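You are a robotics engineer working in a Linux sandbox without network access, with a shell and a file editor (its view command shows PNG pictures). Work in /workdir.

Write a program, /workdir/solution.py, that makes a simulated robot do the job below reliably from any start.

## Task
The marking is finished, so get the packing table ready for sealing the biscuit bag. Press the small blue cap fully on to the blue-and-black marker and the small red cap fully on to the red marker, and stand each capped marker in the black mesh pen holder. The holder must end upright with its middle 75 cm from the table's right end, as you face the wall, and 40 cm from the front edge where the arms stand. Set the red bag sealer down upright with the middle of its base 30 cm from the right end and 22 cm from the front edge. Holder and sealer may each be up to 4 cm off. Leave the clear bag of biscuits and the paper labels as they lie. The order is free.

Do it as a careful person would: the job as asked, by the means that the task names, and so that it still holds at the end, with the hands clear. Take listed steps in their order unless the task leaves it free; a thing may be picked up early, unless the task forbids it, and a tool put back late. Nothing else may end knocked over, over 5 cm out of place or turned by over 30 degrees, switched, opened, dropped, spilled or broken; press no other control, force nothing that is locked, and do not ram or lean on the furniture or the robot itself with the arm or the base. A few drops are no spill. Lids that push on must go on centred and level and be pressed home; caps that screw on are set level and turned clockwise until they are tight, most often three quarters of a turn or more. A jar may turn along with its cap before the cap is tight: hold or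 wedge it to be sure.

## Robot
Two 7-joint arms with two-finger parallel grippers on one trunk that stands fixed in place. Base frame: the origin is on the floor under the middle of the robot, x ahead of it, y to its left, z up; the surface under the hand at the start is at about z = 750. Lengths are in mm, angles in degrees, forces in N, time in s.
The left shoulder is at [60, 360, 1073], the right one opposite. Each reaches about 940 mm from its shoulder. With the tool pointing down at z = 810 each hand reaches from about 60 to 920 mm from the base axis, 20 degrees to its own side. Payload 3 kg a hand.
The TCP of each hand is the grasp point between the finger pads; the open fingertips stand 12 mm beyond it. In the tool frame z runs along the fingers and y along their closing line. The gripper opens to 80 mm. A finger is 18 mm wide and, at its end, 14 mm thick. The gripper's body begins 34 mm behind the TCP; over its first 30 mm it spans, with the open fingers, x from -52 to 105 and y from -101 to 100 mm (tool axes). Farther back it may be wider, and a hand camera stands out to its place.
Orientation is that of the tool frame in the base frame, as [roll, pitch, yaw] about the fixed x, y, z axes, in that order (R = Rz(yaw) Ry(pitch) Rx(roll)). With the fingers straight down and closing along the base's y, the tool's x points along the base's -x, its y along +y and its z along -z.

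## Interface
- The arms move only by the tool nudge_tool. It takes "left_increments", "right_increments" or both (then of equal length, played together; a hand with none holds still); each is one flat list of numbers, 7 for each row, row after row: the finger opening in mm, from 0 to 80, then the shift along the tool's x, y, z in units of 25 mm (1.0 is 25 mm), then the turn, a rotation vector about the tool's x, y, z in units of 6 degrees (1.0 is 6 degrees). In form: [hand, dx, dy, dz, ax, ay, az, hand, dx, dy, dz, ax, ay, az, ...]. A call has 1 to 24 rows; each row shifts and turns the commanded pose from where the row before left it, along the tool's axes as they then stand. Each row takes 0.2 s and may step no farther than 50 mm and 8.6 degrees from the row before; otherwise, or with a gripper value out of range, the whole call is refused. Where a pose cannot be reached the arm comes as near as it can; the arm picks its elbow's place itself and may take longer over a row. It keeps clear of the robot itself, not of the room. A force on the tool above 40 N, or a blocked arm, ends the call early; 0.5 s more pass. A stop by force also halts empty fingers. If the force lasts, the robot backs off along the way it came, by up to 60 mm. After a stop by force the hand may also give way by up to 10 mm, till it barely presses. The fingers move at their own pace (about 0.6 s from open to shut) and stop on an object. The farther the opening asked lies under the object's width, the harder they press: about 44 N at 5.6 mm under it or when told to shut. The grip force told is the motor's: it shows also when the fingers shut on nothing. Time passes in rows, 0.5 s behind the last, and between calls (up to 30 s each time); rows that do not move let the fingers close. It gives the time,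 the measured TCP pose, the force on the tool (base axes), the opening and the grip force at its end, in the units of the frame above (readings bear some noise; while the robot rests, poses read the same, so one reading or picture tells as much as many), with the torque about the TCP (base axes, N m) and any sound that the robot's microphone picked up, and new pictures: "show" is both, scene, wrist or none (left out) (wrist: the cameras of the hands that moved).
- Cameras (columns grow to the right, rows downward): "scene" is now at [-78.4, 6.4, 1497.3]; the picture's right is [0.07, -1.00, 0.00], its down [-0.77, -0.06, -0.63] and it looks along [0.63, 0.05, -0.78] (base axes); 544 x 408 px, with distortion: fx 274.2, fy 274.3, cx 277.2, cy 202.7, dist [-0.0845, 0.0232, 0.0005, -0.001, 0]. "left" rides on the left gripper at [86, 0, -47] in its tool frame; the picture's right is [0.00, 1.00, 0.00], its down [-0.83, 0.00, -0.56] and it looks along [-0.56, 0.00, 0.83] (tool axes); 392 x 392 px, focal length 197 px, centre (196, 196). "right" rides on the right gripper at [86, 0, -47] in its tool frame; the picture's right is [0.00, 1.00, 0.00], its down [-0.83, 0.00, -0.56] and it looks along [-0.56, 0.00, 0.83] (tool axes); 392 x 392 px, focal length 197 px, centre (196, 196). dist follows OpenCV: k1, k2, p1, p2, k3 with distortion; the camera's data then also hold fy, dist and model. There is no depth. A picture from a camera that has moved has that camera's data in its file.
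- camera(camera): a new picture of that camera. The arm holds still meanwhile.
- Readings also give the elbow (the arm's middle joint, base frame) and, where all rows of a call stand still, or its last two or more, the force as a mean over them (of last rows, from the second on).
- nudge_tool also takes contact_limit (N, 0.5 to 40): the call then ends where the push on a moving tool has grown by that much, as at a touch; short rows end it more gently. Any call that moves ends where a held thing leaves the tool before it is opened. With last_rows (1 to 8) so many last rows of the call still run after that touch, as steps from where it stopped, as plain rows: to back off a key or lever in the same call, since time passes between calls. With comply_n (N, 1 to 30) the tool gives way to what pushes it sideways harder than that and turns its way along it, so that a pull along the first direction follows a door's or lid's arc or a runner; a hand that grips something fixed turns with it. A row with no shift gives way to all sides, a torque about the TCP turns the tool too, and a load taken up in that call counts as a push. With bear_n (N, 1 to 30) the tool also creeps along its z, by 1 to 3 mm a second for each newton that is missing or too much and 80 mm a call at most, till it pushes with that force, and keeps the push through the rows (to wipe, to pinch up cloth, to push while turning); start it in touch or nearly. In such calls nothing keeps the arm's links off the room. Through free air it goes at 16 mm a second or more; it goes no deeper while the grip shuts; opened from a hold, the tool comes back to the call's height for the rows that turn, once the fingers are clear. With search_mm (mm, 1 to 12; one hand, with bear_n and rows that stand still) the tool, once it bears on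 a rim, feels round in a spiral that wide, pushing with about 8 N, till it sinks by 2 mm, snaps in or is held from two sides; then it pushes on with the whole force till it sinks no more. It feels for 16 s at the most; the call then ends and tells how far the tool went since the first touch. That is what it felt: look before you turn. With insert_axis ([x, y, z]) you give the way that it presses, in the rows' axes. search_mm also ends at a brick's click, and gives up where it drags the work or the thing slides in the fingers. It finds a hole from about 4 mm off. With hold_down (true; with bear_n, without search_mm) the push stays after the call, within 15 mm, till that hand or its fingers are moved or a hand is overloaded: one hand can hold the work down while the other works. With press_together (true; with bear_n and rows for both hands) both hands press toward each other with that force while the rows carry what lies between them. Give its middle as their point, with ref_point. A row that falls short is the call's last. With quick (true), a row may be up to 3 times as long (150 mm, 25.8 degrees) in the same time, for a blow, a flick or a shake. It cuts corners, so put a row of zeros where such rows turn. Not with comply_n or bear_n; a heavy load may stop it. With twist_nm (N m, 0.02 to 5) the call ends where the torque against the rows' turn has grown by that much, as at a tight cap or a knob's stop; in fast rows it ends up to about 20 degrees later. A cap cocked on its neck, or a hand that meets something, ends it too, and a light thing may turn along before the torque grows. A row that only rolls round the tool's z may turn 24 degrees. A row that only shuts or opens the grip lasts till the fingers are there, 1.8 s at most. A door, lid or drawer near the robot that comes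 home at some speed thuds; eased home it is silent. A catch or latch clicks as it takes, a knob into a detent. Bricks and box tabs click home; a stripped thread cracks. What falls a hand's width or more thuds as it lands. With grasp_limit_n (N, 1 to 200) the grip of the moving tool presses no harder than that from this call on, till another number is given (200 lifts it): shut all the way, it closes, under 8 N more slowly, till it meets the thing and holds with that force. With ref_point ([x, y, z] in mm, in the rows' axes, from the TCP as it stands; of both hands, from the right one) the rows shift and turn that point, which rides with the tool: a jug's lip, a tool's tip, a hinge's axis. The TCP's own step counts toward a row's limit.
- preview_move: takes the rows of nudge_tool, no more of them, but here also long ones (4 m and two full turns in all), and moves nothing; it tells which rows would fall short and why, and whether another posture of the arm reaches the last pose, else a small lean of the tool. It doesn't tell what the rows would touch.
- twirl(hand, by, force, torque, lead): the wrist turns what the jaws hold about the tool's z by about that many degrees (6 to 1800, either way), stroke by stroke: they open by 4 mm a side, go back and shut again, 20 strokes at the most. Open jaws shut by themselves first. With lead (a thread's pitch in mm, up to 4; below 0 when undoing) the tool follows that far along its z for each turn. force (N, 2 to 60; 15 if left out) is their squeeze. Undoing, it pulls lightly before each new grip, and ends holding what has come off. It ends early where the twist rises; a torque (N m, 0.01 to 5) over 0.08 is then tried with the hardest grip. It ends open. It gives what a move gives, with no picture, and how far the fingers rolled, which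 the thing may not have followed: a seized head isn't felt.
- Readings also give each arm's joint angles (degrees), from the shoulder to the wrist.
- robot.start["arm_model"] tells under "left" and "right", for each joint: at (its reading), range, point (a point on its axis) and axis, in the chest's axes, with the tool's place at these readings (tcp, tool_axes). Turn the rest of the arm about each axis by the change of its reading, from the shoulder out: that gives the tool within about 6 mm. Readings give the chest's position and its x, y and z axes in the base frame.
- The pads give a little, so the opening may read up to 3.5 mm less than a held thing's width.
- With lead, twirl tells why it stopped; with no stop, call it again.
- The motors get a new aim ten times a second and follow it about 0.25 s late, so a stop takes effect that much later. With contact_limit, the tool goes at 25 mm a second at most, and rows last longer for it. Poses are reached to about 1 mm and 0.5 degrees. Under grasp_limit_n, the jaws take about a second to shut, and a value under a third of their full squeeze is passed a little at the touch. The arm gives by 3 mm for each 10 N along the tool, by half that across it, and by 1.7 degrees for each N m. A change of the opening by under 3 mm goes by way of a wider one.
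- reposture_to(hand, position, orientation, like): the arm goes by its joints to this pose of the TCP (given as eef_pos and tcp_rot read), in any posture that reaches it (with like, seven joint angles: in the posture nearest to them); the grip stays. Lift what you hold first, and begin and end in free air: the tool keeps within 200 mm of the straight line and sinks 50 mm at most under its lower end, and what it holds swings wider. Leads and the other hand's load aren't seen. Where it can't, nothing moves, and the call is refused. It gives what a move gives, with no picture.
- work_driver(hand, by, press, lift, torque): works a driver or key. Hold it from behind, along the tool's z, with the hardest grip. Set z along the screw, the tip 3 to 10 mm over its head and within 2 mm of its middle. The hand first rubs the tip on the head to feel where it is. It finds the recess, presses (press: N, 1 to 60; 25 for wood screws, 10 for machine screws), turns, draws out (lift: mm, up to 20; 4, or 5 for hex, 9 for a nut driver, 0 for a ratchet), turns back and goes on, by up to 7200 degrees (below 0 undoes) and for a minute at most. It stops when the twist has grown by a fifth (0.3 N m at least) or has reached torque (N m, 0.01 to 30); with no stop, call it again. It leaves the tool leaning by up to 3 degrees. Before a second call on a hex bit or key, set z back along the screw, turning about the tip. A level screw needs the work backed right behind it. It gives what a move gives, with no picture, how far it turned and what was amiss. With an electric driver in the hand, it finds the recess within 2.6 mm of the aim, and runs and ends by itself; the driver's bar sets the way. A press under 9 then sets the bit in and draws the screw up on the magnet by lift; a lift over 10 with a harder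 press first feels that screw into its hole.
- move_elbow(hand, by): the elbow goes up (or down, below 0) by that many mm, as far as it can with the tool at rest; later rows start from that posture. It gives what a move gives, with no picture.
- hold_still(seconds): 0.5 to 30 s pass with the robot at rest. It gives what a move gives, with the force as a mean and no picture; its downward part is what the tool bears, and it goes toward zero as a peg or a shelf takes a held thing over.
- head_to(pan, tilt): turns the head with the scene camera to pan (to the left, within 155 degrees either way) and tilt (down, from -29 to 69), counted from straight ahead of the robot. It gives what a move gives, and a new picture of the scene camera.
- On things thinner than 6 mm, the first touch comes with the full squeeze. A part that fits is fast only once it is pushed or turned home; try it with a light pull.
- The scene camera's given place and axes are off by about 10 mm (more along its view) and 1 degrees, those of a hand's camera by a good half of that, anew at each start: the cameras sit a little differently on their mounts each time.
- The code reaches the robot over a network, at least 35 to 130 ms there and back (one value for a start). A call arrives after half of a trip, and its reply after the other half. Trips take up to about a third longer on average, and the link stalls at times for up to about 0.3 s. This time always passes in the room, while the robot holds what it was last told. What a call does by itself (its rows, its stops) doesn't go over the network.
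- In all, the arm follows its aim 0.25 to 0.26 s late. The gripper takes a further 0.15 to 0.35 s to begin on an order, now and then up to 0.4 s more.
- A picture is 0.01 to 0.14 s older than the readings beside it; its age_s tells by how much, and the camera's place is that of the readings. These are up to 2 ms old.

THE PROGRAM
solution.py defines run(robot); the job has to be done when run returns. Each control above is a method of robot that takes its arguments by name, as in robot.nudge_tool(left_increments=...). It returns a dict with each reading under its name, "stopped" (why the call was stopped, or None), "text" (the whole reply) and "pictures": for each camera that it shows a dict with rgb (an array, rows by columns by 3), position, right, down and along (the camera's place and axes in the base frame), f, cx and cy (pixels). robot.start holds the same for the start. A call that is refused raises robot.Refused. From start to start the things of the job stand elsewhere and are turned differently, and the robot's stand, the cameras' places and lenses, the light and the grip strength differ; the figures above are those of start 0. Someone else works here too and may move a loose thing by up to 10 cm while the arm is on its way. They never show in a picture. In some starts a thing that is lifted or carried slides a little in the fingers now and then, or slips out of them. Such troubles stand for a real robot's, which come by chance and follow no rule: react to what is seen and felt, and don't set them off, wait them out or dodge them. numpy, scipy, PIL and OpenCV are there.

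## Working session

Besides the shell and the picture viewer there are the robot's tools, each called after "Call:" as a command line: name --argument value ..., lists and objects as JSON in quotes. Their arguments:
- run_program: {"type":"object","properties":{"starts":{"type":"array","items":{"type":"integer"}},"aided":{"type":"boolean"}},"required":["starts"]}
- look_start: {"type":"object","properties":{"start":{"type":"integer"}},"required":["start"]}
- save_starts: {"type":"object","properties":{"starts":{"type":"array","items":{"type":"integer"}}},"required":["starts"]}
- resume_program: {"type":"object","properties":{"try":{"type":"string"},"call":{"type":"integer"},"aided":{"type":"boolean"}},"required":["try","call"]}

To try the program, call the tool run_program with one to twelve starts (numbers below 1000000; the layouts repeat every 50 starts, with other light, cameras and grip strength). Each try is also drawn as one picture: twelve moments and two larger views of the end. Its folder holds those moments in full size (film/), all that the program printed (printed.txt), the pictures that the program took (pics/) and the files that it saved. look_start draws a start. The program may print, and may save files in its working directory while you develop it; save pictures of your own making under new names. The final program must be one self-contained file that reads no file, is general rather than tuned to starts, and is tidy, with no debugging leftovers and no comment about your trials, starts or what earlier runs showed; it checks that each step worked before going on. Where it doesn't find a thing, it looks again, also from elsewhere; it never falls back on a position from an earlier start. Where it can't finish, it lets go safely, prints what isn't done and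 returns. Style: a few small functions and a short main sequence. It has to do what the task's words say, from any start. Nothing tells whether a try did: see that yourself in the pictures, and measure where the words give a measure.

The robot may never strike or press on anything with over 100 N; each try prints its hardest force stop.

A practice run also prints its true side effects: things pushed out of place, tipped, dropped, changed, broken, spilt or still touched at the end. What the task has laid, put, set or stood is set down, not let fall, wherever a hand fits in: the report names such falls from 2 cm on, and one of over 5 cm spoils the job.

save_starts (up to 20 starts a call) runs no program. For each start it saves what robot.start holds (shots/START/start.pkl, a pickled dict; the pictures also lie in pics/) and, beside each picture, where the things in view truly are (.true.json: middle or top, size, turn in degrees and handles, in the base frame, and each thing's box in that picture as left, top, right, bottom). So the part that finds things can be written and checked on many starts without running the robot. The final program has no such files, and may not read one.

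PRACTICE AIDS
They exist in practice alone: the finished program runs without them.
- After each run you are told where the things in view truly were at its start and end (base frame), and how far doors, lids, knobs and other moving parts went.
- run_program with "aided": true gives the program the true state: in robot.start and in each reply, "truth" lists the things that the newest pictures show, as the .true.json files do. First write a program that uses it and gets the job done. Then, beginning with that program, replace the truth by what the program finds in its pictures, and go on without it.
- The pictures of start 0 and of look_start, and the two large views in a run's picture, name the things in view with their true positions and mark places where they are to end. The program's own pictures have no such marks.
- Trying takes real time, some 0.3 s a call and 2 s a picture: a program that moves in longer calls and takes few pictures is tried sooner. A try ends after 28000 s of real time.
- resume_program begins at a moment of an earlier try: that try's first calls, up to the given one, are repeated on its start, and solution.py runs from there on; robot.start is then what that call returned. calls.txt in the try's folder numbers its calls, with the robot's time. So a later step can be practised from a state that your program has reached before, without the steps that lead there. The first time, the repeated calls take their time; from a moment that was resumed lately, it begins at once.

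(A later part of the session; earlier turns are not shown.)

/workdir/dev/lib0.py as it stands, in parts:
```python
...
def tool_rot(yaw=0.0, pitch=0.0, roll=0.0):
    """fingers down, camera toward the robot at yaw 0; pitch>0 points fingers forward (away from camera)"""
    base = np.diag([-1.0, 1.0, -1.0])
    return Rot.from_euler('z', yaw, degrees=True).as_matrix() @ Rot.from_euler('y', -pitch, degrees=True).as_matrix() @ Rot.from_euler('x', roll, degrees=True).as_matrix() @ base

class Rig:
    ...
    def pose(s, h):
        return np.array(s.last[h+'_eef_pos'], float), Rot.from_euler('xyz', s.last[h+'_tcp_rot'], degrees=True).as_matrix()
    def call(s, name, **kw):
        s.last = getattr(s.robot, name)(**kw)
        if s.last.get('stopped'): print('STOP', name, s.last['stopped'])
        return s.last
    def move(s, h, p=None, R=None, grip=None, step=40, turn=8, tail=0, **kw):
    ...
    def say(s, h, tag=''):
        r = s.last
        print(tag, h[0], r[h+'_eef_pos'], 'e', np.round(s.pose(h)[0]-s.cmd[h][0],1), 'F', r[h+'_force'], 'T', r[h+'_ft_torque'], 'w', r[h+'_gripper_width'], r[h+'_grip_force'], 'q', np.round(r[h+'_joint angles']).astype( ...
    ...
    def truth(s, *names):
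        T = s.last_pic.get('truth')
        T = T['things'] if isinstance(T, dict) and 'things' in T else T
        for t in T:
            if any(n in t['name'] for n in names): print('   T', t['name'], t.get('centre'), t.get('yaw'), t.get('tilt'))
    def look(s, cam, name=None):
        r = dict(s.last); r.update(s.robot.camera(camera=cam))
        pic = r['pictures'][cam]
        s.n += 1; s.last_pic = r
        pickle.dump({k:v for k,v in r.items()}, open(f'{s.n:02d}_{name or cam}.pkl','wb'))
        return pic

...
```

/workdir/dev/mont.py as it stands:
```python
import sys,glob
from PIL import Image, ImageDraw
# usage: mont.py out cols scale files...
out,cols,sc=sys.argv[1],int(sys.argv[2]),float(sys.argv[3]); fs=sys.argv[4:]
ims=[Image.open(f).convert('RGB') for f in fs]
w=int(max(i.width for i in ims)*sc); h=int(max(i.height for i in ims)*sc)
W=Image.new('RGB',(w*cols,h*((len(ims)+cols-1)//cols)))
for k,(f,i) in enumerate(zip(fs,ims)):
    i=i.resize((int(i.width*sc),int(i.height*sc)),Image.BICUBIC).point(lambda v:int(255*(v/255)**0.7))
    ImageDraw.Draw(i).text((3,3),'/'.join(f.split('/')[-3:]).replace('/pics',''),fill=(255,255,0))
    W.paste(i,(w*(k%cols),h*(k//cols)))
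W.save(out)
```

View /workdir/tmp/a.png

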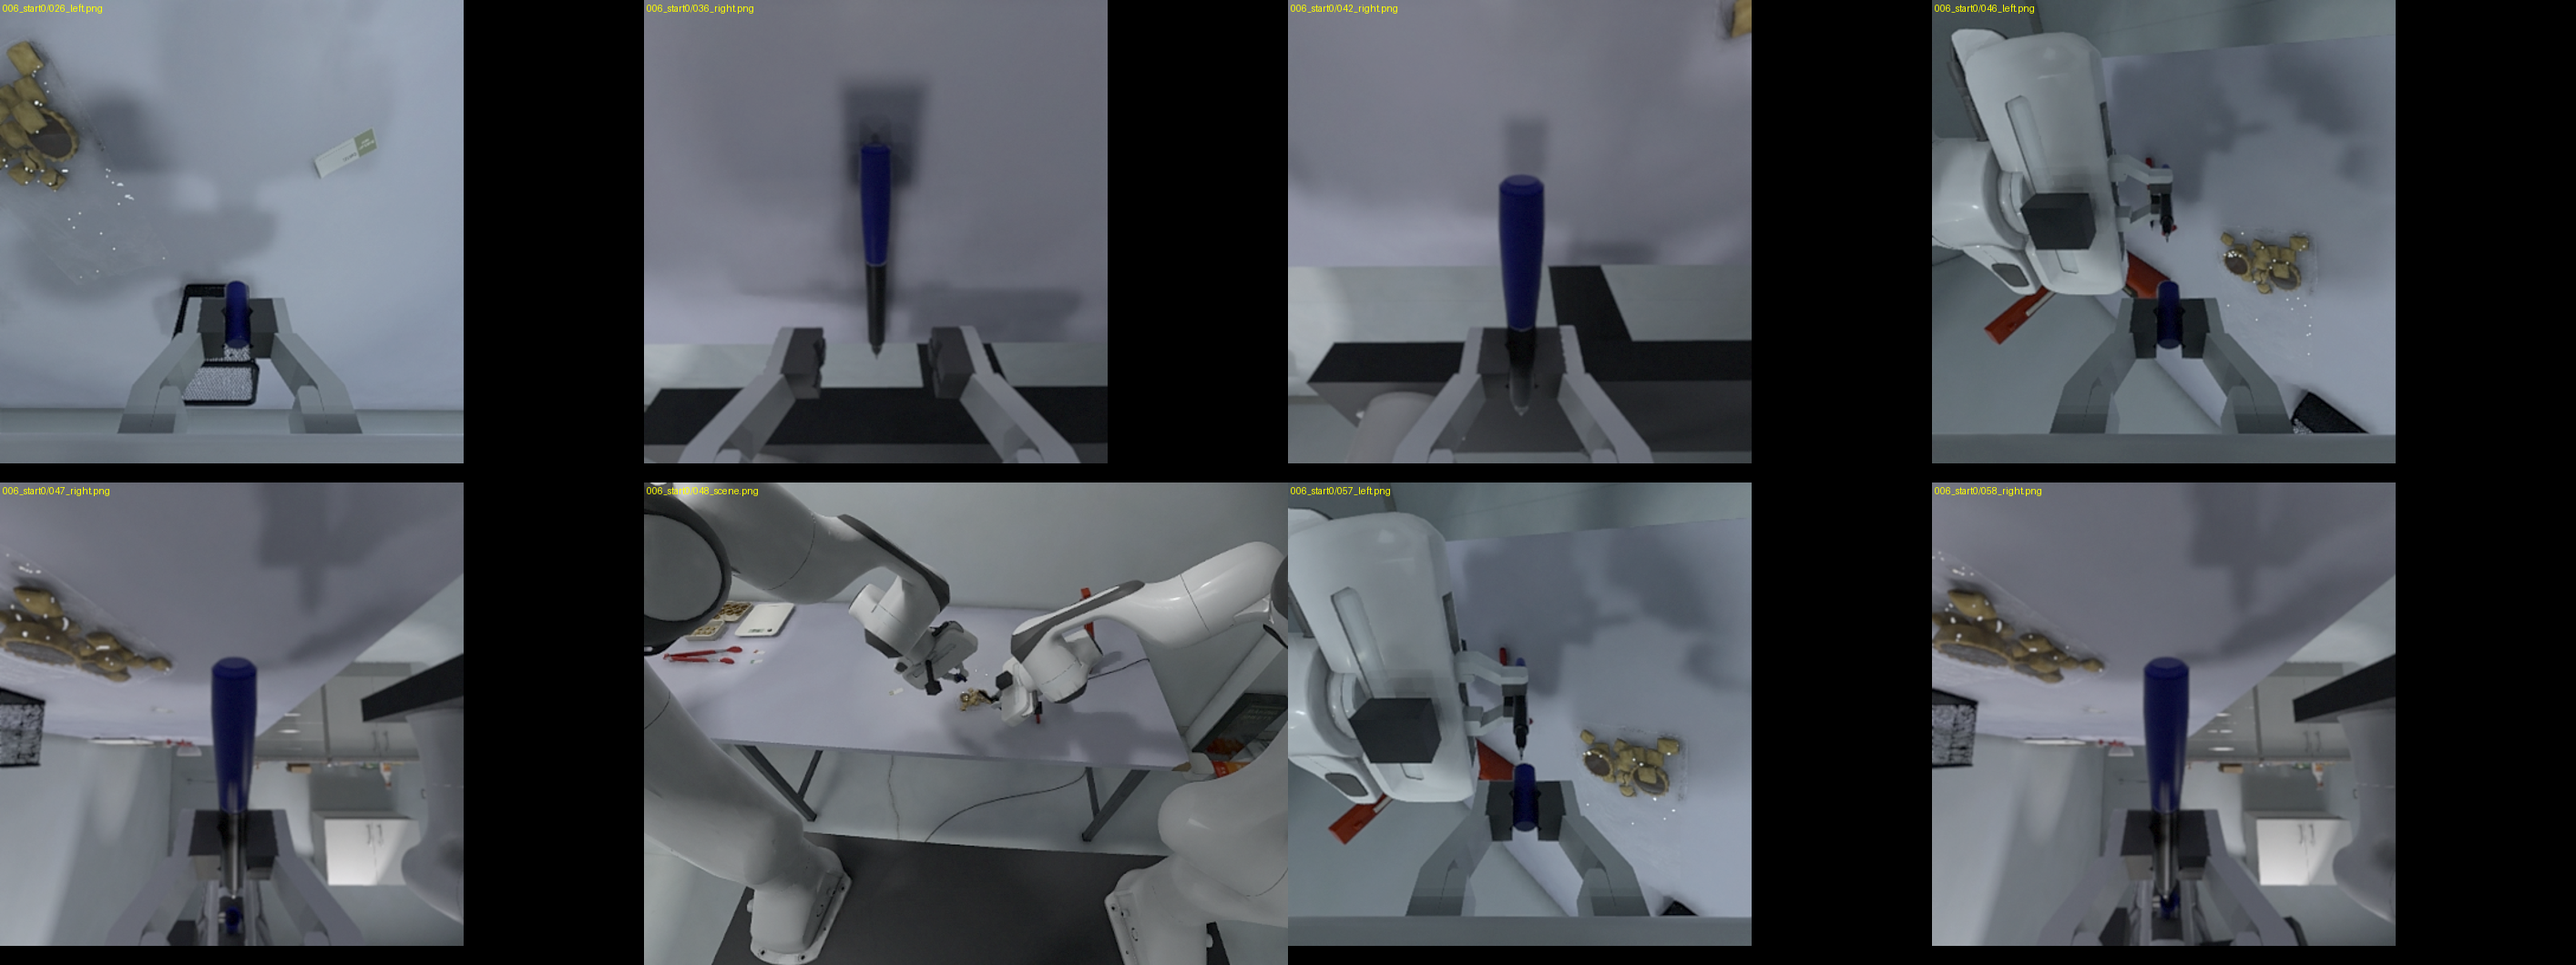

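```bash
cd /workdir; tail -5 runs/006_start0/calls.txt; cat > dev/e3.py <<'E'
def run(robot):
    g = Rig(robot)
    u=np.array([0,1,1])/2**.5; P=np.array([500,30,900.])
    RC=g.cmd['left'][1]
    def rep(r):
        pl=g.pose('left')[0]-P; pr=g.pose('right')[0]-P
        print('%.1f %.1f | rel %.1f'%(pl@u, pr@u,(pl-pr)@u), np.round(RC.T@np.array(r['left_force']),1), np.round(RC.T@np.array(r['right_force']),1), [l for l in r['text'].split('\n') if 'sound' in l or 'click' in l or 'hear' in l])
    r=g.move('left', g.cmd['left'][0]-u*14); rep(r)
    for i in range(18):
        r=g.move('left', g.cmd['left'][0]-u*2, tail=2); rep(r)
        if abs(np.array(r['left_force'])@u)>25: break
    print(list(r.keys()))
    g.look('left'); g.truth('blue')
    for i in range(6):
        r=g.move('left', g.cmd['left'][0]+u*2, tail=2); rep(r)
    g.look('left'); g.truth('blue')
E
cat dev/lib0.py dev/e3.py > solution.py
```

```text
45 52.1 s nudge_tool
46 52.8 s nudge_tool
47 53.6 s nudge_tool
48 53.6 s camera
49 53.7 s camera
```

Call:
resume_program --try "runs/006_start0" --call 56 --aided true

```text
refused: call: 1 to 49 in that try
```

Call:
resume_program --try "runs/006_start0" --call 47 --aided true

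```text
start 0: the program ran to its end; ended at 84 s after 27 calls; force stops 0; side effects: marker is still touched; marker/cap is still touched; picture: runs/007_start0/film.png
truly, at the start (base frame, mm): mesh pen holder middle [735.0, 239.0, 796.0], turned -12.0 degrees; packing table top [740.0, 100.0, 750.0], turned -90.0 degrees; blue marker pen middle [455.0, 180.0, 755.0], turned -90.0 degrees; red marker pen middle [585.0, -150.0, 755.0], turned -90.0 degrees; bag sealer middle [777.0, -222.0, 789.0], turned 92.0 degrees; sealer arm middle [780.0, -292.0, 919.0], turned to 0.1 degrees (shut 0.0, open 70.0); blue marker cap middle [650.0, 200.0, 763.0], turned -90.0 degrees; sticky label middle [619.0, 287.0, 752.0], turned -59.0 degrees; backing paper middle [619.0, 287.0, 750.0], turned -59.0 degrees; pillow biscuit middle [590.0, 66.0, 767.0], turned 23.0 degrees; chocolate tart middle [604.0, 68.0, 756.0], turned -72.0 degrees; pillow biscuit middle [559.0, 71.0, 755.0], turned -69.0 degrees; pillow biscuit middle [577.0, 65.0, 755.0], turned 16.0 degrees; pillow biscuit middle [584.0, 44.0, 765.0], turned 32.0 degrees; pillow biscuit middle [582.0, 50.0, 755.0], turned 27.0 degrees; pillow biscuit middle [637.0, 54.0, 755.0], turned -52.0 degrees
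truly, at the end (base frame, mm): mesh pen holder middle [800.0, 181.0, 796.0], turned 0.0 degrees; packing table top [740.0, 100.0, 750.0], turned -90.0 degrees; blue marker pen middle [500.0, -18.0, 851.0], turned -178.0 degrees; red marker pen middle [585.0, -150.0, 755.0], turned -90.0 degrees; bag sealer middle [777.0, -222.0, 789.0], turned 92.0 degrees; blue marker cap middle [500.0, 22.0, 890.0], turned -90.0 degrees; pillow biscuit middle [594.0, -6.0, 755.0], turned -102.0 degrees; pillow biscuit middle [584.0, 44.0, 765.0], turned 32.0 degrees; pillow biscuit middle [584.0, 33.0, 755.0], turned -3.0 degrees; pillow biscuit middle [599.0, 14.0, 755.0], turned -68.0 degrees; chocolate tart middle [610.0, 18.0, 766.0], turned -33.0 degrees; pillow biscuit middle [582.0, 50.0, 755.0], turned 27.0 degrees; pillow biscuit middle [559.0, 71.0, 755.0], turned -69.0 degrees; pillow biscuit middle [577.0, 65.0, 755.0], turned 16.0 degrees; pillow biscuit middle [590.0, 66.0, 767.0], turned 23.0 degrees; pillow biscuit middle [604.0, 40.0, 755.0], turned 20.0 degrees
truly, parts that move: sealer arm turns from 0 (shut) to 70 (open) degrees: 0.1 at the start, 0.1 to 0.1 on the way, 0.1 at the end
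19.4 -67.4 | rel 86.8 [ 0.2 -0.5 -3.5] [-0.4  0.4  5.3] []
18.2 -68.2 | rel 86.4 [-0.5 -0.5 -6.3] [1.8 1.5 6. ] []
13.2 -65.3 | rel 78.6 [-2.8  0.3 -0.9] [ 3.  -0.4  0.1] []
12.0 -65.4 | rel 77.4 [-2.5  0.4  0.6] [2.1 1.6 0.4] []
9.2 -65.6 | rel 74.8 [-3.1  0.4  0.2] [ 3.2 -0.4  0.1] []
7.1 -65.8 | rel 72.9 [-2.3 -0.1 -0.4] [ 3.1 -0.4 -0.3] []
5.7 -65.7 | rel 71.4 [-3.4  0.2 -0.1] [ 3.  -0.2  0.9] []
3.8 -65.9 | rel 69.7 [-2.2  1.6 -0.2] [ 1.4 -0.9 -0.1] []
2.3 -66.0 | rel 68.3 [-2.9  1.4 -0.1] [ 3.2 -1.  -0.1] []
0.5 -66.3 | rel 66.8 [-3.2  0.6 -2.1] [ 3.2 -1.6  2.1] []
-0.8 -67.2 | rel 66.3 [-3.1  0.9 -3.7] [3.3 0.3 4. ] []
-1.8 -68.0 | rel 66.1 [-1.6 -0.5 -6. ] [ 1.7 -0.4  6.9] []
-3.0 -69.4 | rel 66.3 [-1.3  0.5 -8.4] [1.1 0.3 9.1] []
-4.6 -69.9 | rel 65.3 [ -2.6  -1.1 -10.3] [ 2.9  0.1 10.8] ['heard: snap']
-5.4 -70.9 | rel 65.4 [ -3.1   0.4 -12.5] [ 3.3 -0.  13.3] []
-6.2 -71.6 | rel 65.4 [ -2.1   0.3 -15. ] [ 2.3  0.5 15.3] []
-7.4 -72.7 | rel 65.3 [ -1.6  -0.7 -17.5] [ 2.3  1.6 17.8] []
-8.3 -73.6 | rel 65.3 [ -1.8  -0.5 -18.9] [ 1.7 -0.1 19.5] []
-9.3 -74.5 | rel 65.2 [ -1.   -0.9 -22.6] [ 2.2 -0.1 22.1] []
['stopped', 'text', 'clock', 'left_eef_pos', 'left_tcp_rot', 'left_force', 'left_mean force', 'left_ft_torque', 'left_gripper_width', 'left_grip_force', 'left_joint angles', 'left_elbow', 'right_eef_pos', 'right_tcp_rot', 'right_force', 'right_mean force', 'right_ft_torque', 'right_gripper_width', 'right_grip_force', 'right_joint angles', 'right_elbow', "left joints allow a turn about the tool's z of", 'chest position', 'chest axes', 'head pan, tilt', 'truth', 'pictures']
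   T blue marker pen [501.0, -23.0, 848.0] -179.0 46
   T blue marker cap [501.0, 17.0, 887.0] -90.0 45
-8.4 -73.8 | rel 65.3 [ -1.7  -0.8 -20.1] [ 2.   1.  19.9] []
-7.8 -72.8 | rel 65.0 [ -1.1  -0.7 -18.7] [ 0.7  0.6 17.3] []
-6.9 -72.1 | rel 65.2 [ -1.8   0.4 -16.1] [ 1.3  1.1 15.4] []
-5.9 -71.2 | rel 65.3 [ -2.9   0.6 -13.2] [ 2.5 -0.9 13.3] []
-4.5 -69.7 | rel 65.2 [ -2.4   1.  -11.3] [ 2.3 -0.8 11. ] []
-3.7 -68.7 | rel 65.1 [-2.7 -0.4 -8.8] [ 2.8 -0.3  9.1] []
   T blue marker pen [500.0, -18.0, 851.0] -178.0 45
   T blue marker cap [500.0, 22.0, 890.0] -90.0 45
```

```bash
cd /workdir; head -3 runs/007_start0/printed.txt; tail -4 runs/007_start0/calls.txt; cat > dev/e4.py <<'E'
def run(robot):
    g = Rig(robot)
    u=np.array([0,1,1])/2**.5; P=np.array([500,30,900.])
    RC=g.cmd['left'][1]
    def rep(r):
        pl=g.pose('left')[0]-P; pr=g.pose('right')[0]-P
        print('rel %.1f'%((pl-pr)@u), np.round(RC.T@np.array(r['left_mean force']),1), r.get('heard'))
    for i in range(5):
        r=g.move('left', g.cmd['left'][0]+u*2, tail=3); rep(r)
    print(r['text'][-300:])
    g.move('left', g.cmd['left'][0]-u*3, tail=2)
    g.move('right', grip=50, tail=3); 
    g.move('right', g.cmd['right'][0]-g.cmd['right'][1][:,2]*40); g.look('left'); g.truth('blue')
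    g.move('right', [500,-250,1000], tool_rot(90))
    g.move('left', [650,180,1000], tool_rot(0)); g.move('left', [800,180,990]); g.look('left'); g.truth('blue')
    g.move('left', [800,190,895]); g.move('left', [800,190,875], step=1.5, contact_limit=2); g.say('left')
    g.look('left'); g.truth('blue', 'holder')
    g.move('left', grip=30, tail=3); g.move('left', [800,180,960]); g.look('left'); g.truth('blue', 'holder')
    g.move('left', [600,300,1050])
    # sealer
    c=np.array([777,-222,0.]); R=tool_rot(92-180, 20); a=np.array([np.cos(np.radians(92)),np.sin(np.radians(92)),0])
    g.move('right', [500,-250,1100], tool_rot(0), grip=80)
    g.move('right', c+a*150+[0,0,1080], R); g.say('right')
    p=c+a*0+[0,0,803]
    g.move('right', p-R[:,2]*150, R); g.look('right')
    g.move('right', p-R[:,2]*50, R); g.look('right'); g.say('right')
    g.move('right', p, R, contact_limit=4, step=3); g.say('right'); g.look('right'); g.look('scene')
    g.move('right', grip=0, tail=4); g.say('right')
    g.move('right', p+[0,0,25], step=5, tail=3); g.say('right'); g.look('right'); g.truth('sealer')
    g.call('hold_still', seconds=3);  g.say('right'); g.look('right'); g.truth('sealer')
E
cat dev/lib0.py dev/e4.py > solution.py
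```

```text
19.4 -67.4 | rel 86.8 [ 0.2 -0.5 -3.5] [-0.4  0.4  5.3] []
18.2 -68.2 | rel 86.4 [-0.5 -0.5 -6.3] [1.8 1.5 6. ] []
13.2 -65.3 | rel 78.6 [-2.8  0.3 -0.9] [ 3.  -0.4  0.1] []
71 81.5 s nudge_tool
72 82.6 s nudge_tool
73 83.8 s nudge_tool
74 83.8 s camera
```

Call:
resume_program --try "runs/007_start0" --call 73 --aided true

```text
start 0: the program ran to its end; ended at 131 s after 34 calls; force stops 0; side effects: none; picture: runs/008_start0/film.png
truly, at the start (base frame, mm): mesh pen holder middle [735.0, 239.0, 796.0], turned -12.0 degrees; packing table top [740.0, 100.0, 750.0], turned -90.0 degrees; blue marker pen middle [455.0, 180.0, 755.0], turned -90.0 degrees; red marker pen middle [585.0, -150.0, 755.0], turned -90.0 degrees; bag sealer middle [777.0, -222.0, 789.0], turned 92.0 degrees; sealer arm middle [780.0, -292.0, 919.0], turned to 0.1 degrees (shut 0.0, open 70.0); blue marker cap middle [650.0, 200.0, 763.0], turned -90.0 degrees; sticky label middle [619.0, 287.0, 752.0], turned -59.0 degrees; backing paper middle [619.0, 287.0, 750.0], turned -59.0 degrees; pillow biscuit middle [590.0, 66.0, 767.0], turned 23.0 degrees; chocolate tart middle [604.0, 68.0, 756.0], turned -72.0 degrees; pillow biscuit middle [559.0, 71.0, 755.0], turned -69.0 degrees; pillow biscuit middle [577.0, 65.0, 755.0], turned 16.0 degrees; pillow biscuit middle [584.0, 44.0, 765.0], turned 32.0 degrees; pillow biscuit middle [582.0, 50.0, 755.0], turned 27.0 degrees; pillow biscuit middle [637.0, 54.0, 755.0], turned -52.0 degrees
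truly, at the end (base frame, mm): mesh pen holder middle [800.0, 181.0, 796.0], turned 0.0 degrees; packing table top [740.0, 100.0, 750.0], turned -90.0 degrees; blue marker pen middle [798.0, 185.0, 819.0], turned -178.0 degrees; bag sealer middle [769.0, -223.0, 789.0], turned 95.0 degrees; sealer arm middle [775.0, -291.0, 919.0], turned to 1.2 degrees (shut 0.0, open 70.0); blue marker cap middle [798.0, 185.0, 875.0], turned -90.0 degrees; sticky label middle [619.0, 287.0, 752.0], turned -59.0 degrees; chocolate tart middle [610.0, 18.0, 766.0], turned -33.0 degrees; biscuit bag middle [657.0, 51.0, 755.0]; chocolate tart middle [604.0, 68.0, 756.0], turned -72.0 degrees
truly, parts that move: sealer arm turns from 0 (shut) to 70 (open) degrees: 0.1 at the start, 0.1 to 1.2 on the way, 1.2 at the end; sealer switch pin slides from 0 (shut) to 5 (open) mm: -0 at the start, -0 to -0 on the way, -0 at the end
rel 65.1 [-3.   1.1 -5.6] None
rel 65.2 [-4.   1.2 -3.2] None
rel 65.6 [-3.4  1.2 -0.5] None
rel 65.6 [-4.1  1.1  1.6] None
rel 65.4 [-3.8  1.8  3.9] None
 43.9
right_joint angles: [-30.9, 41.5, 64.7, 135.6, 45.0, 7.2, -113.9]
right_elbow: [302.5, -417.4, 1285.6]
left joints allow a turn about the tool's z of: [170.0, -150.0]
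chest position: [-0.0, 0.1, 1072.9]
chest axes: [[1.0, 0.0, 0.0], [0.0, 1.0, 0.0], [0.0, 0.0, 1.0]]
head pan, tilt: [4.3, 50.8]
   T blue marker pen [498.0, -16.0, 854.0] -179.0 45
   T blue marker cap [498.0, 24.0, 893.0] -90.0 45
   T blue marker pen [800.0, 175.0, 921.0] -178.0 0
   T blue marker cap [800.0, 175.0, 977.0] -90.0 0
STOP nudge_tool stopped in row 9 (left hand): the force on the tool changed by as much as was asked; the commanded pose now lies on the row's line, as far along as the tool got
 l [798.7, 184.8, 883.9] e [0. 0. 0.] F [0.0, 0.1, 1.4] T [0.02, 0.0, -0.01] w 9.6 44.1 q [16 51 -5 69  4 60 11]
   T mesh pen holder [800.0, 181.0, 796.0] 0.0 0
   T blue marker pen [798.0, 185.0, 819.0] -178.0 0
   T blue marker cap [798.0, 185.0, 875.0] -90.0 0
   T mesh pen holder [800.0, 181.0, 796.0] 0.0 0
   T blue marker pen [798.0, 185.0, 819.0] -178.0 0
   T blue marker cap [798.0, 185.0, 875.0] -90.0 0
 r [756.9, -81.0, 1082.4] e [-14.9  -8.9   2.4] F [-0.4, -0.1, 0.0] T [0.0, 0.01, 0.03] w 79.5 0.1 q [-137  -69  105   26   48  106   95]
 r [769.5, -210.9, 849.6] e [-6.9 -6.  -0.4] F [-0.6, 0.7, 0.0] T [0.0, 0.02, -0.05] w 79.5 0.1 q [-121  -80  107   75   56   72   76]
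 r [770.7, -224.7, 803.5] e [-6.3 -2.7  0.5] F [2.8, 0.1, 1.2] T [0.03, -0.13, -0.01] w 79.6 0.2 q [-123  -83  109   74   58   68   75]
 r [771.0, -224.5, 811.7] e [-6.  -2.5  8.7] F [-2.8, -1.1, 16.6] T [0.07, -0.03, -0.07] w 55.5 42.4 q [-122  -82  109   75   58   69   76]
STOP nudge_tool stopped in row 8 (right hand): the held thing left the tool; the commanded pose is now the measured one
 r [771.3, -225.2, 828.1] e [0. 0. 0.] F [0.6, 1.2, -0.5] T [0.05, 0.03, 0.01] w 0.0 32.5 q [-122  -81  108   75   57   70   75]
   T bag sealer [769.0, -223.0, 789.0] 95.0 0
   T sealer arm [775.0, -291.0, 919.0] None None
 r [771.3, -225.2, 828.0] e [ 0.   0.  -0.1] F [-0.2, 0.2, -0.5] T [-0.02, -0.02, -0.03] w 0.0 32.1 q [-122  -81  108   75   57   70   75]
   T bag sealer [769.0, -223.0, 789.0] 95.0 0
   T sealer arm [775.0, -291.0, 919.0] None None
```

```bash
cd /workdir; ls runs/008_start0/pics/*.png | tr '\n' ' '; python3 - <<'E'
import glob,subprocess
f=sorted(glob.glob('runs/008_start0/pics/*.png'))
f=[x for x in f if '000_' not in x]
print(len(f))
sel=[f[1],f[3],f[4],f[5],f[6],f[8]]
subprocess.run(['python3','dev/mont.py','tmp/a.png','3','1.5']+sel)
E
```

```text
runs/008_start0/pics/101_left.png runs/008_start0/pics/106_left.png runs/008_start0/pics/109_left.png runs/008_start0/pics/113_left.png runs/008_start0/pics/119_right.png runs/008_start0/pics/122_right.png runs/008_start0/pics/124_right.png runs/008_start0/pics/125_scene.png runs/008_start0/pics/128_right.png runs/008_start0/pics/131_right.png 10
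```

View /workdir/tmp/a.png

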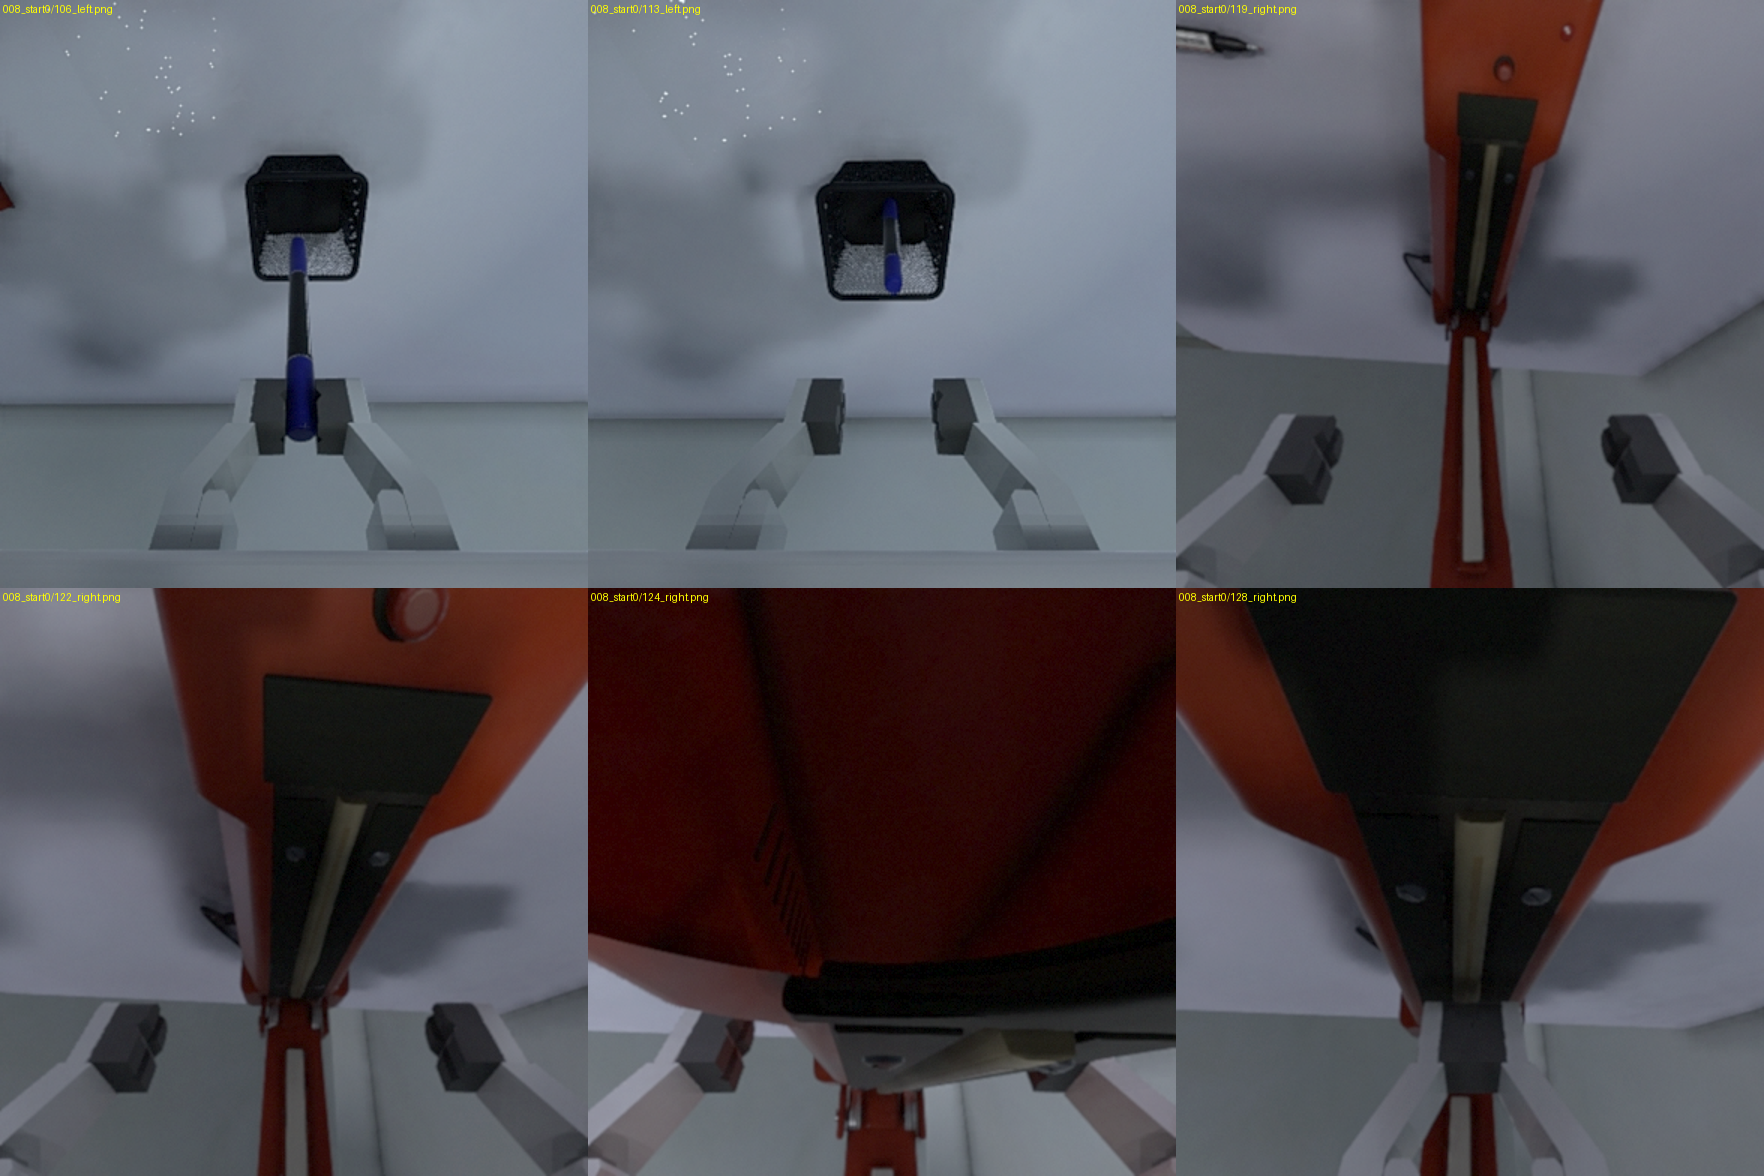

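```bash
cd /workdir; python3 - <<'E'
from PIL import Image
import numpy as np
W=Image.new('RGB',(392*2*2,170*2*5))
k=0
for s in [1,2,3,5,8]:
  for c in ['left','right']:
    im=Image.open(f'shots/{s}/pics/000_{c}.png').crop((0,222,392,392)).resize((784,340),Image.BICUBIC).point(lambda v:int(255*(v/255)**0.6))
    W.paste(im,(784*(k%2),340*(k//2))); k+=1
W.save('tmp/a.png')
E
```

```text
(no output)
```

View /workdir/tmp/a.png

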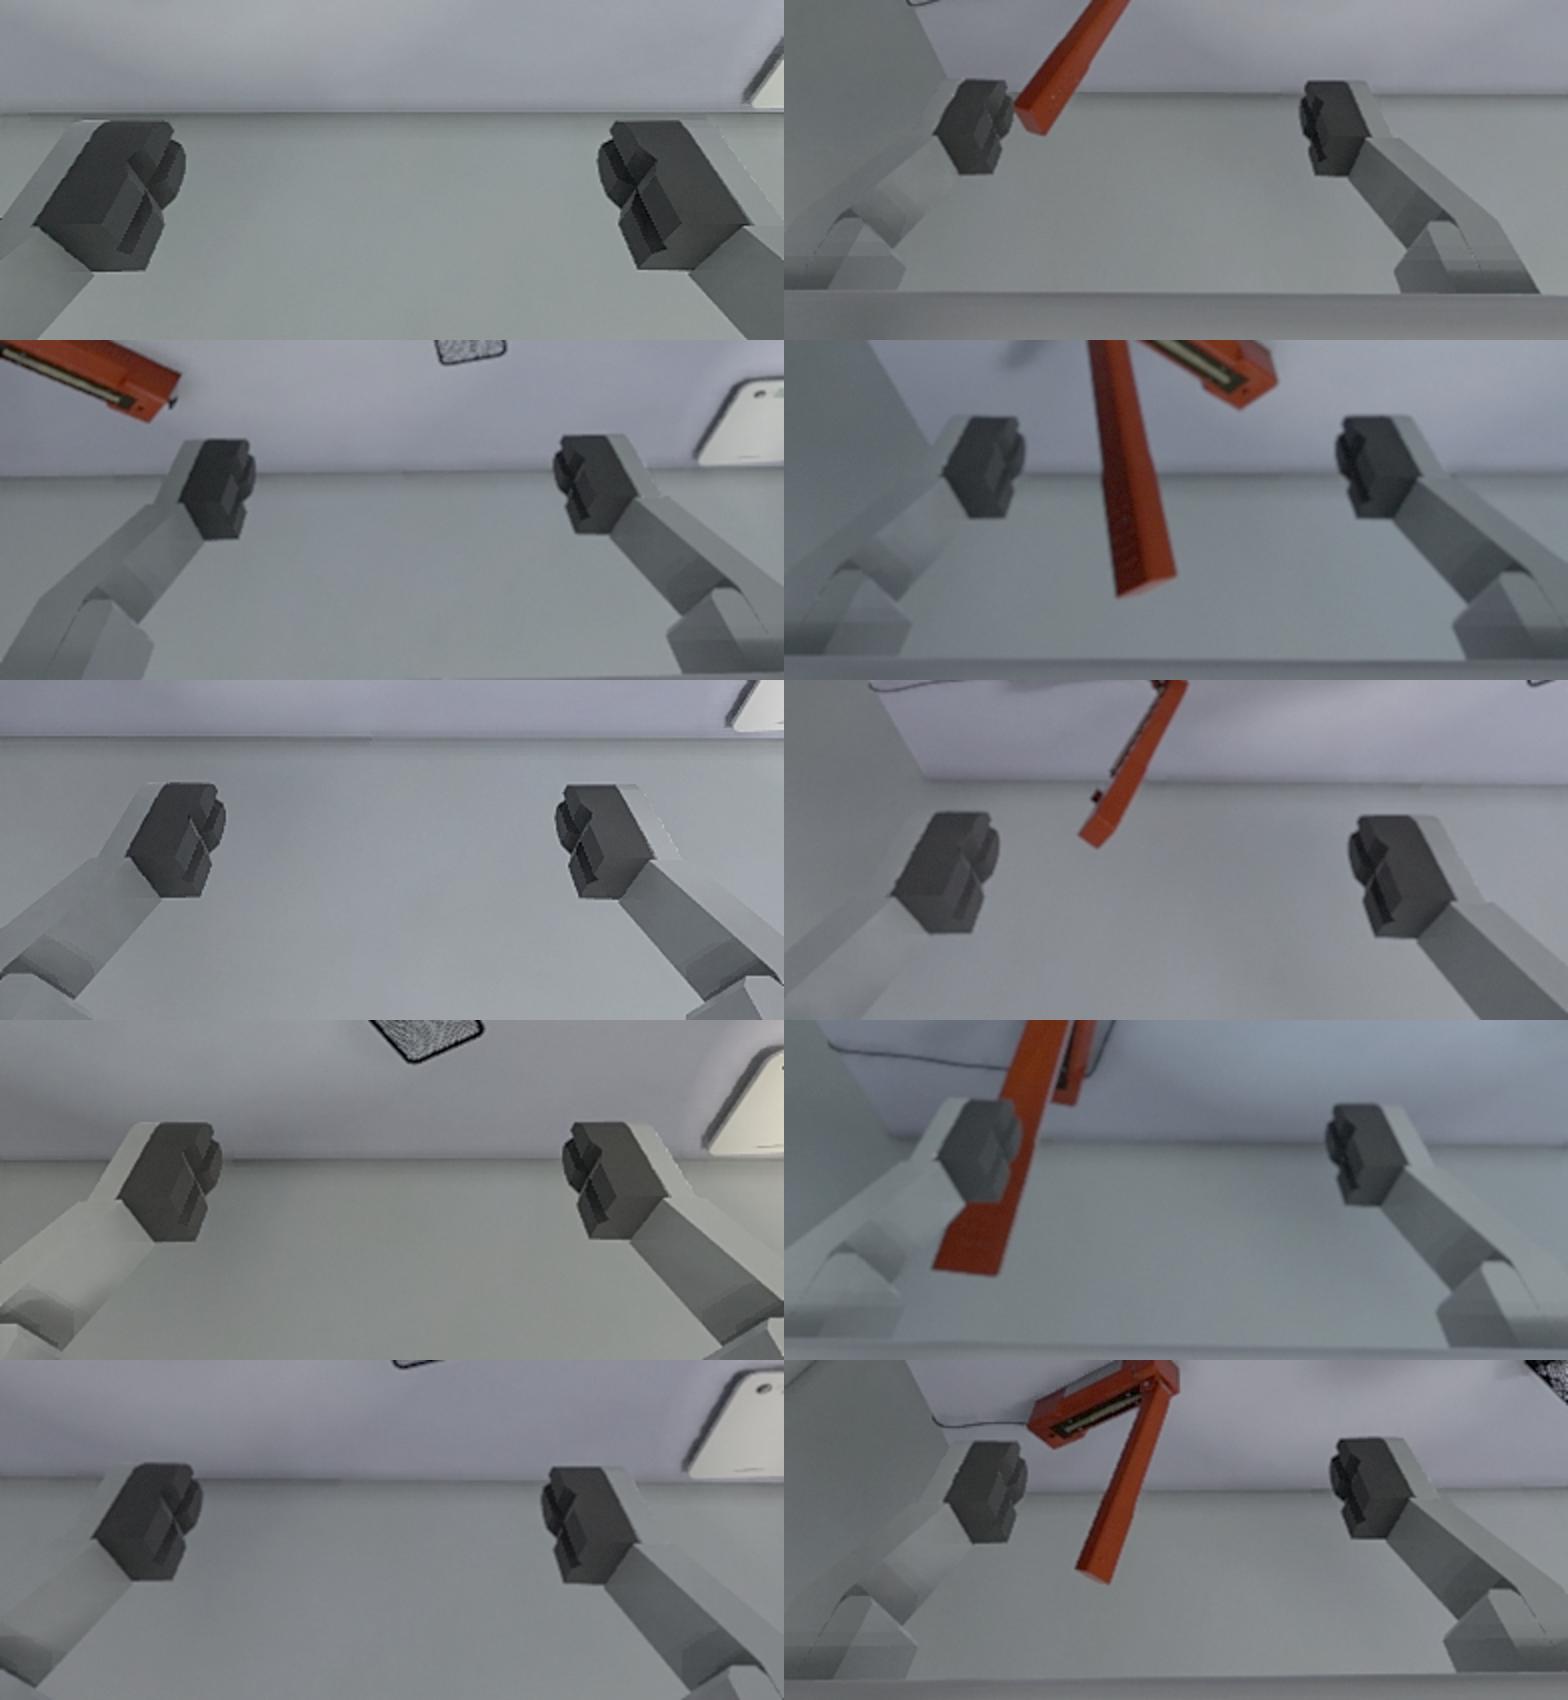

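```bash
cd /workdir; python3 - <<'E'
import pickle, numpy as np
from scipy.spatial.transform import Rotation as Rot
np.set_printoptions(precision=1,suppress=True)
for s in [0,1,2,3,5,8,9,10]:
    d=pickle.load(open(f'shots/{s}/start.pkl','rb'))
    o=[]
    for h in ['left','right']:
        p=d['pictures'][h]; R=Rot.from_euler('xyz',d[h+'_tcp_rot'],degrees=True).as_matrix()
        a=R.T@p['along']
        o.append((R.T@(p['position']-d[h+'_eef_pos']), round(np.degrees(np.arctan2(-a[0],a[2])),1), p['f'],p['cx']))
    print(s,*o)
E
```

```text
0 (array([ 85.1,   0.7, -47.6]), np.float64(34.2), 197.1, 196.0) (array([ 85.6,  -0.9, -47.7]), np.float64(34.2), 197.1, 196.0)
1 (array([ 85.6,   0.6, -47.5]), np.float64(34.2), 197.1, 196.0) (array([ 85.4,  -0.9, -47.6]), np.float64(34.2), 197.1, 196.0)
2 (array([ 85.7,  -0.6, -47.9]), np.float64(34.2), 197.1, 196.0) (array([ 86.6,   0.7, -47.8]), np.float64(34.2), 197.1, 196.0)
3 (array([ 85.4,   0.5, -47.7]), np.float64(34.2), 197.1, 196.0) (array([ 85.8,  -0.5, -47.6]), np.float64(34.2), 197.1, 196.0)
5 (array([ 85.2,   0.1, -47.5]), np.float64(34.2), 197.1, 196.0) (array([ 86.1,  -0.2, -47.7]), np.float64(34.2), 197.1, 196.0)
8 (array([ 86.2,   0.4, -47.8]), np.float64(34.1), 197.1, 196.0) (array([ 85.1,   0.3, -47.5]), np.float64(34.1), 197.1, 196.0)
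9 (array([ 86.3,   1. , -47.5]), np.float64(34.2), 197.1, 196.0) (array([ 85.1,  -0.4, -47.9]), np.float64(34.2), 197.1, 196.0)
10 (array([ 86.4,  -0.3, -47.4]), np.float64(34.2), 197.1, 196.0) (array([ 85.4,   0.6, -47.6]), np.float64(34.2), 197.1, 196.0)
```

```bash
cd /workdir
cat > dev/e5.py <<'E'
def run(robot):
    g = Rig(robot)
    T={t['name']:t for t in robot.start['truth']}
    tb=np.array(T['packing table']['top'])-[340,670,0]
    cap=tb+[250,770,13.5]
    def view(h, cam_at, yaw, pitch):
        R=tool_rot(yaw,pitch); g.move(h, np.array(cam_at)-R@[86,0,-47], R, tail=1); g.look(h, h)
    for h,other,s in (('left','right',1),('right','left',-1)):
        g.move(other, [450,-s*400,1120])
        y0 = 0 if h=='left' else 30
        g.move(h, [cap[0]-150,cap[1]-50,1080], tool_rot(y0))
        view(h, cap+[-100,0,330], y0, -20)
        view(h, cap+[-30,-130,250], y0, 0)
        view(h, cap+[-130,100,200], y0, 0)
        view(h, cap+[-170,-20,170], y0, 0)
        for w in (40,0,80):
            g.move(h, grip=w, tail=5); g.look(h,h)
        view(h, cap+[-60,-20,170], y0+50, 0)
        view(h, cap+[-100,0,100], y0, 0)
        view(h, cap+[-130,-40,90], y0, 0)
        view(h, cap+[-150,-40,200], y0-50, 0)
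        view(h, cap+[-150,0,300], y0, 0)
    if len(T) and abs(T['bag sealer']['yaw']-92)<1:
        g.move('right',[550,-220,1100],tool_rot(0))
        view('right',[600,-220,1130],0,0)
        view('right',[520,-260,950],0,30)
        view('right',[560,-260,1100],0,0)
        view('right',[690,-260,1180],0,-25)
E
cat dev/lib0.py dev/e5.py > solution.py
```

```text
(no output)
```

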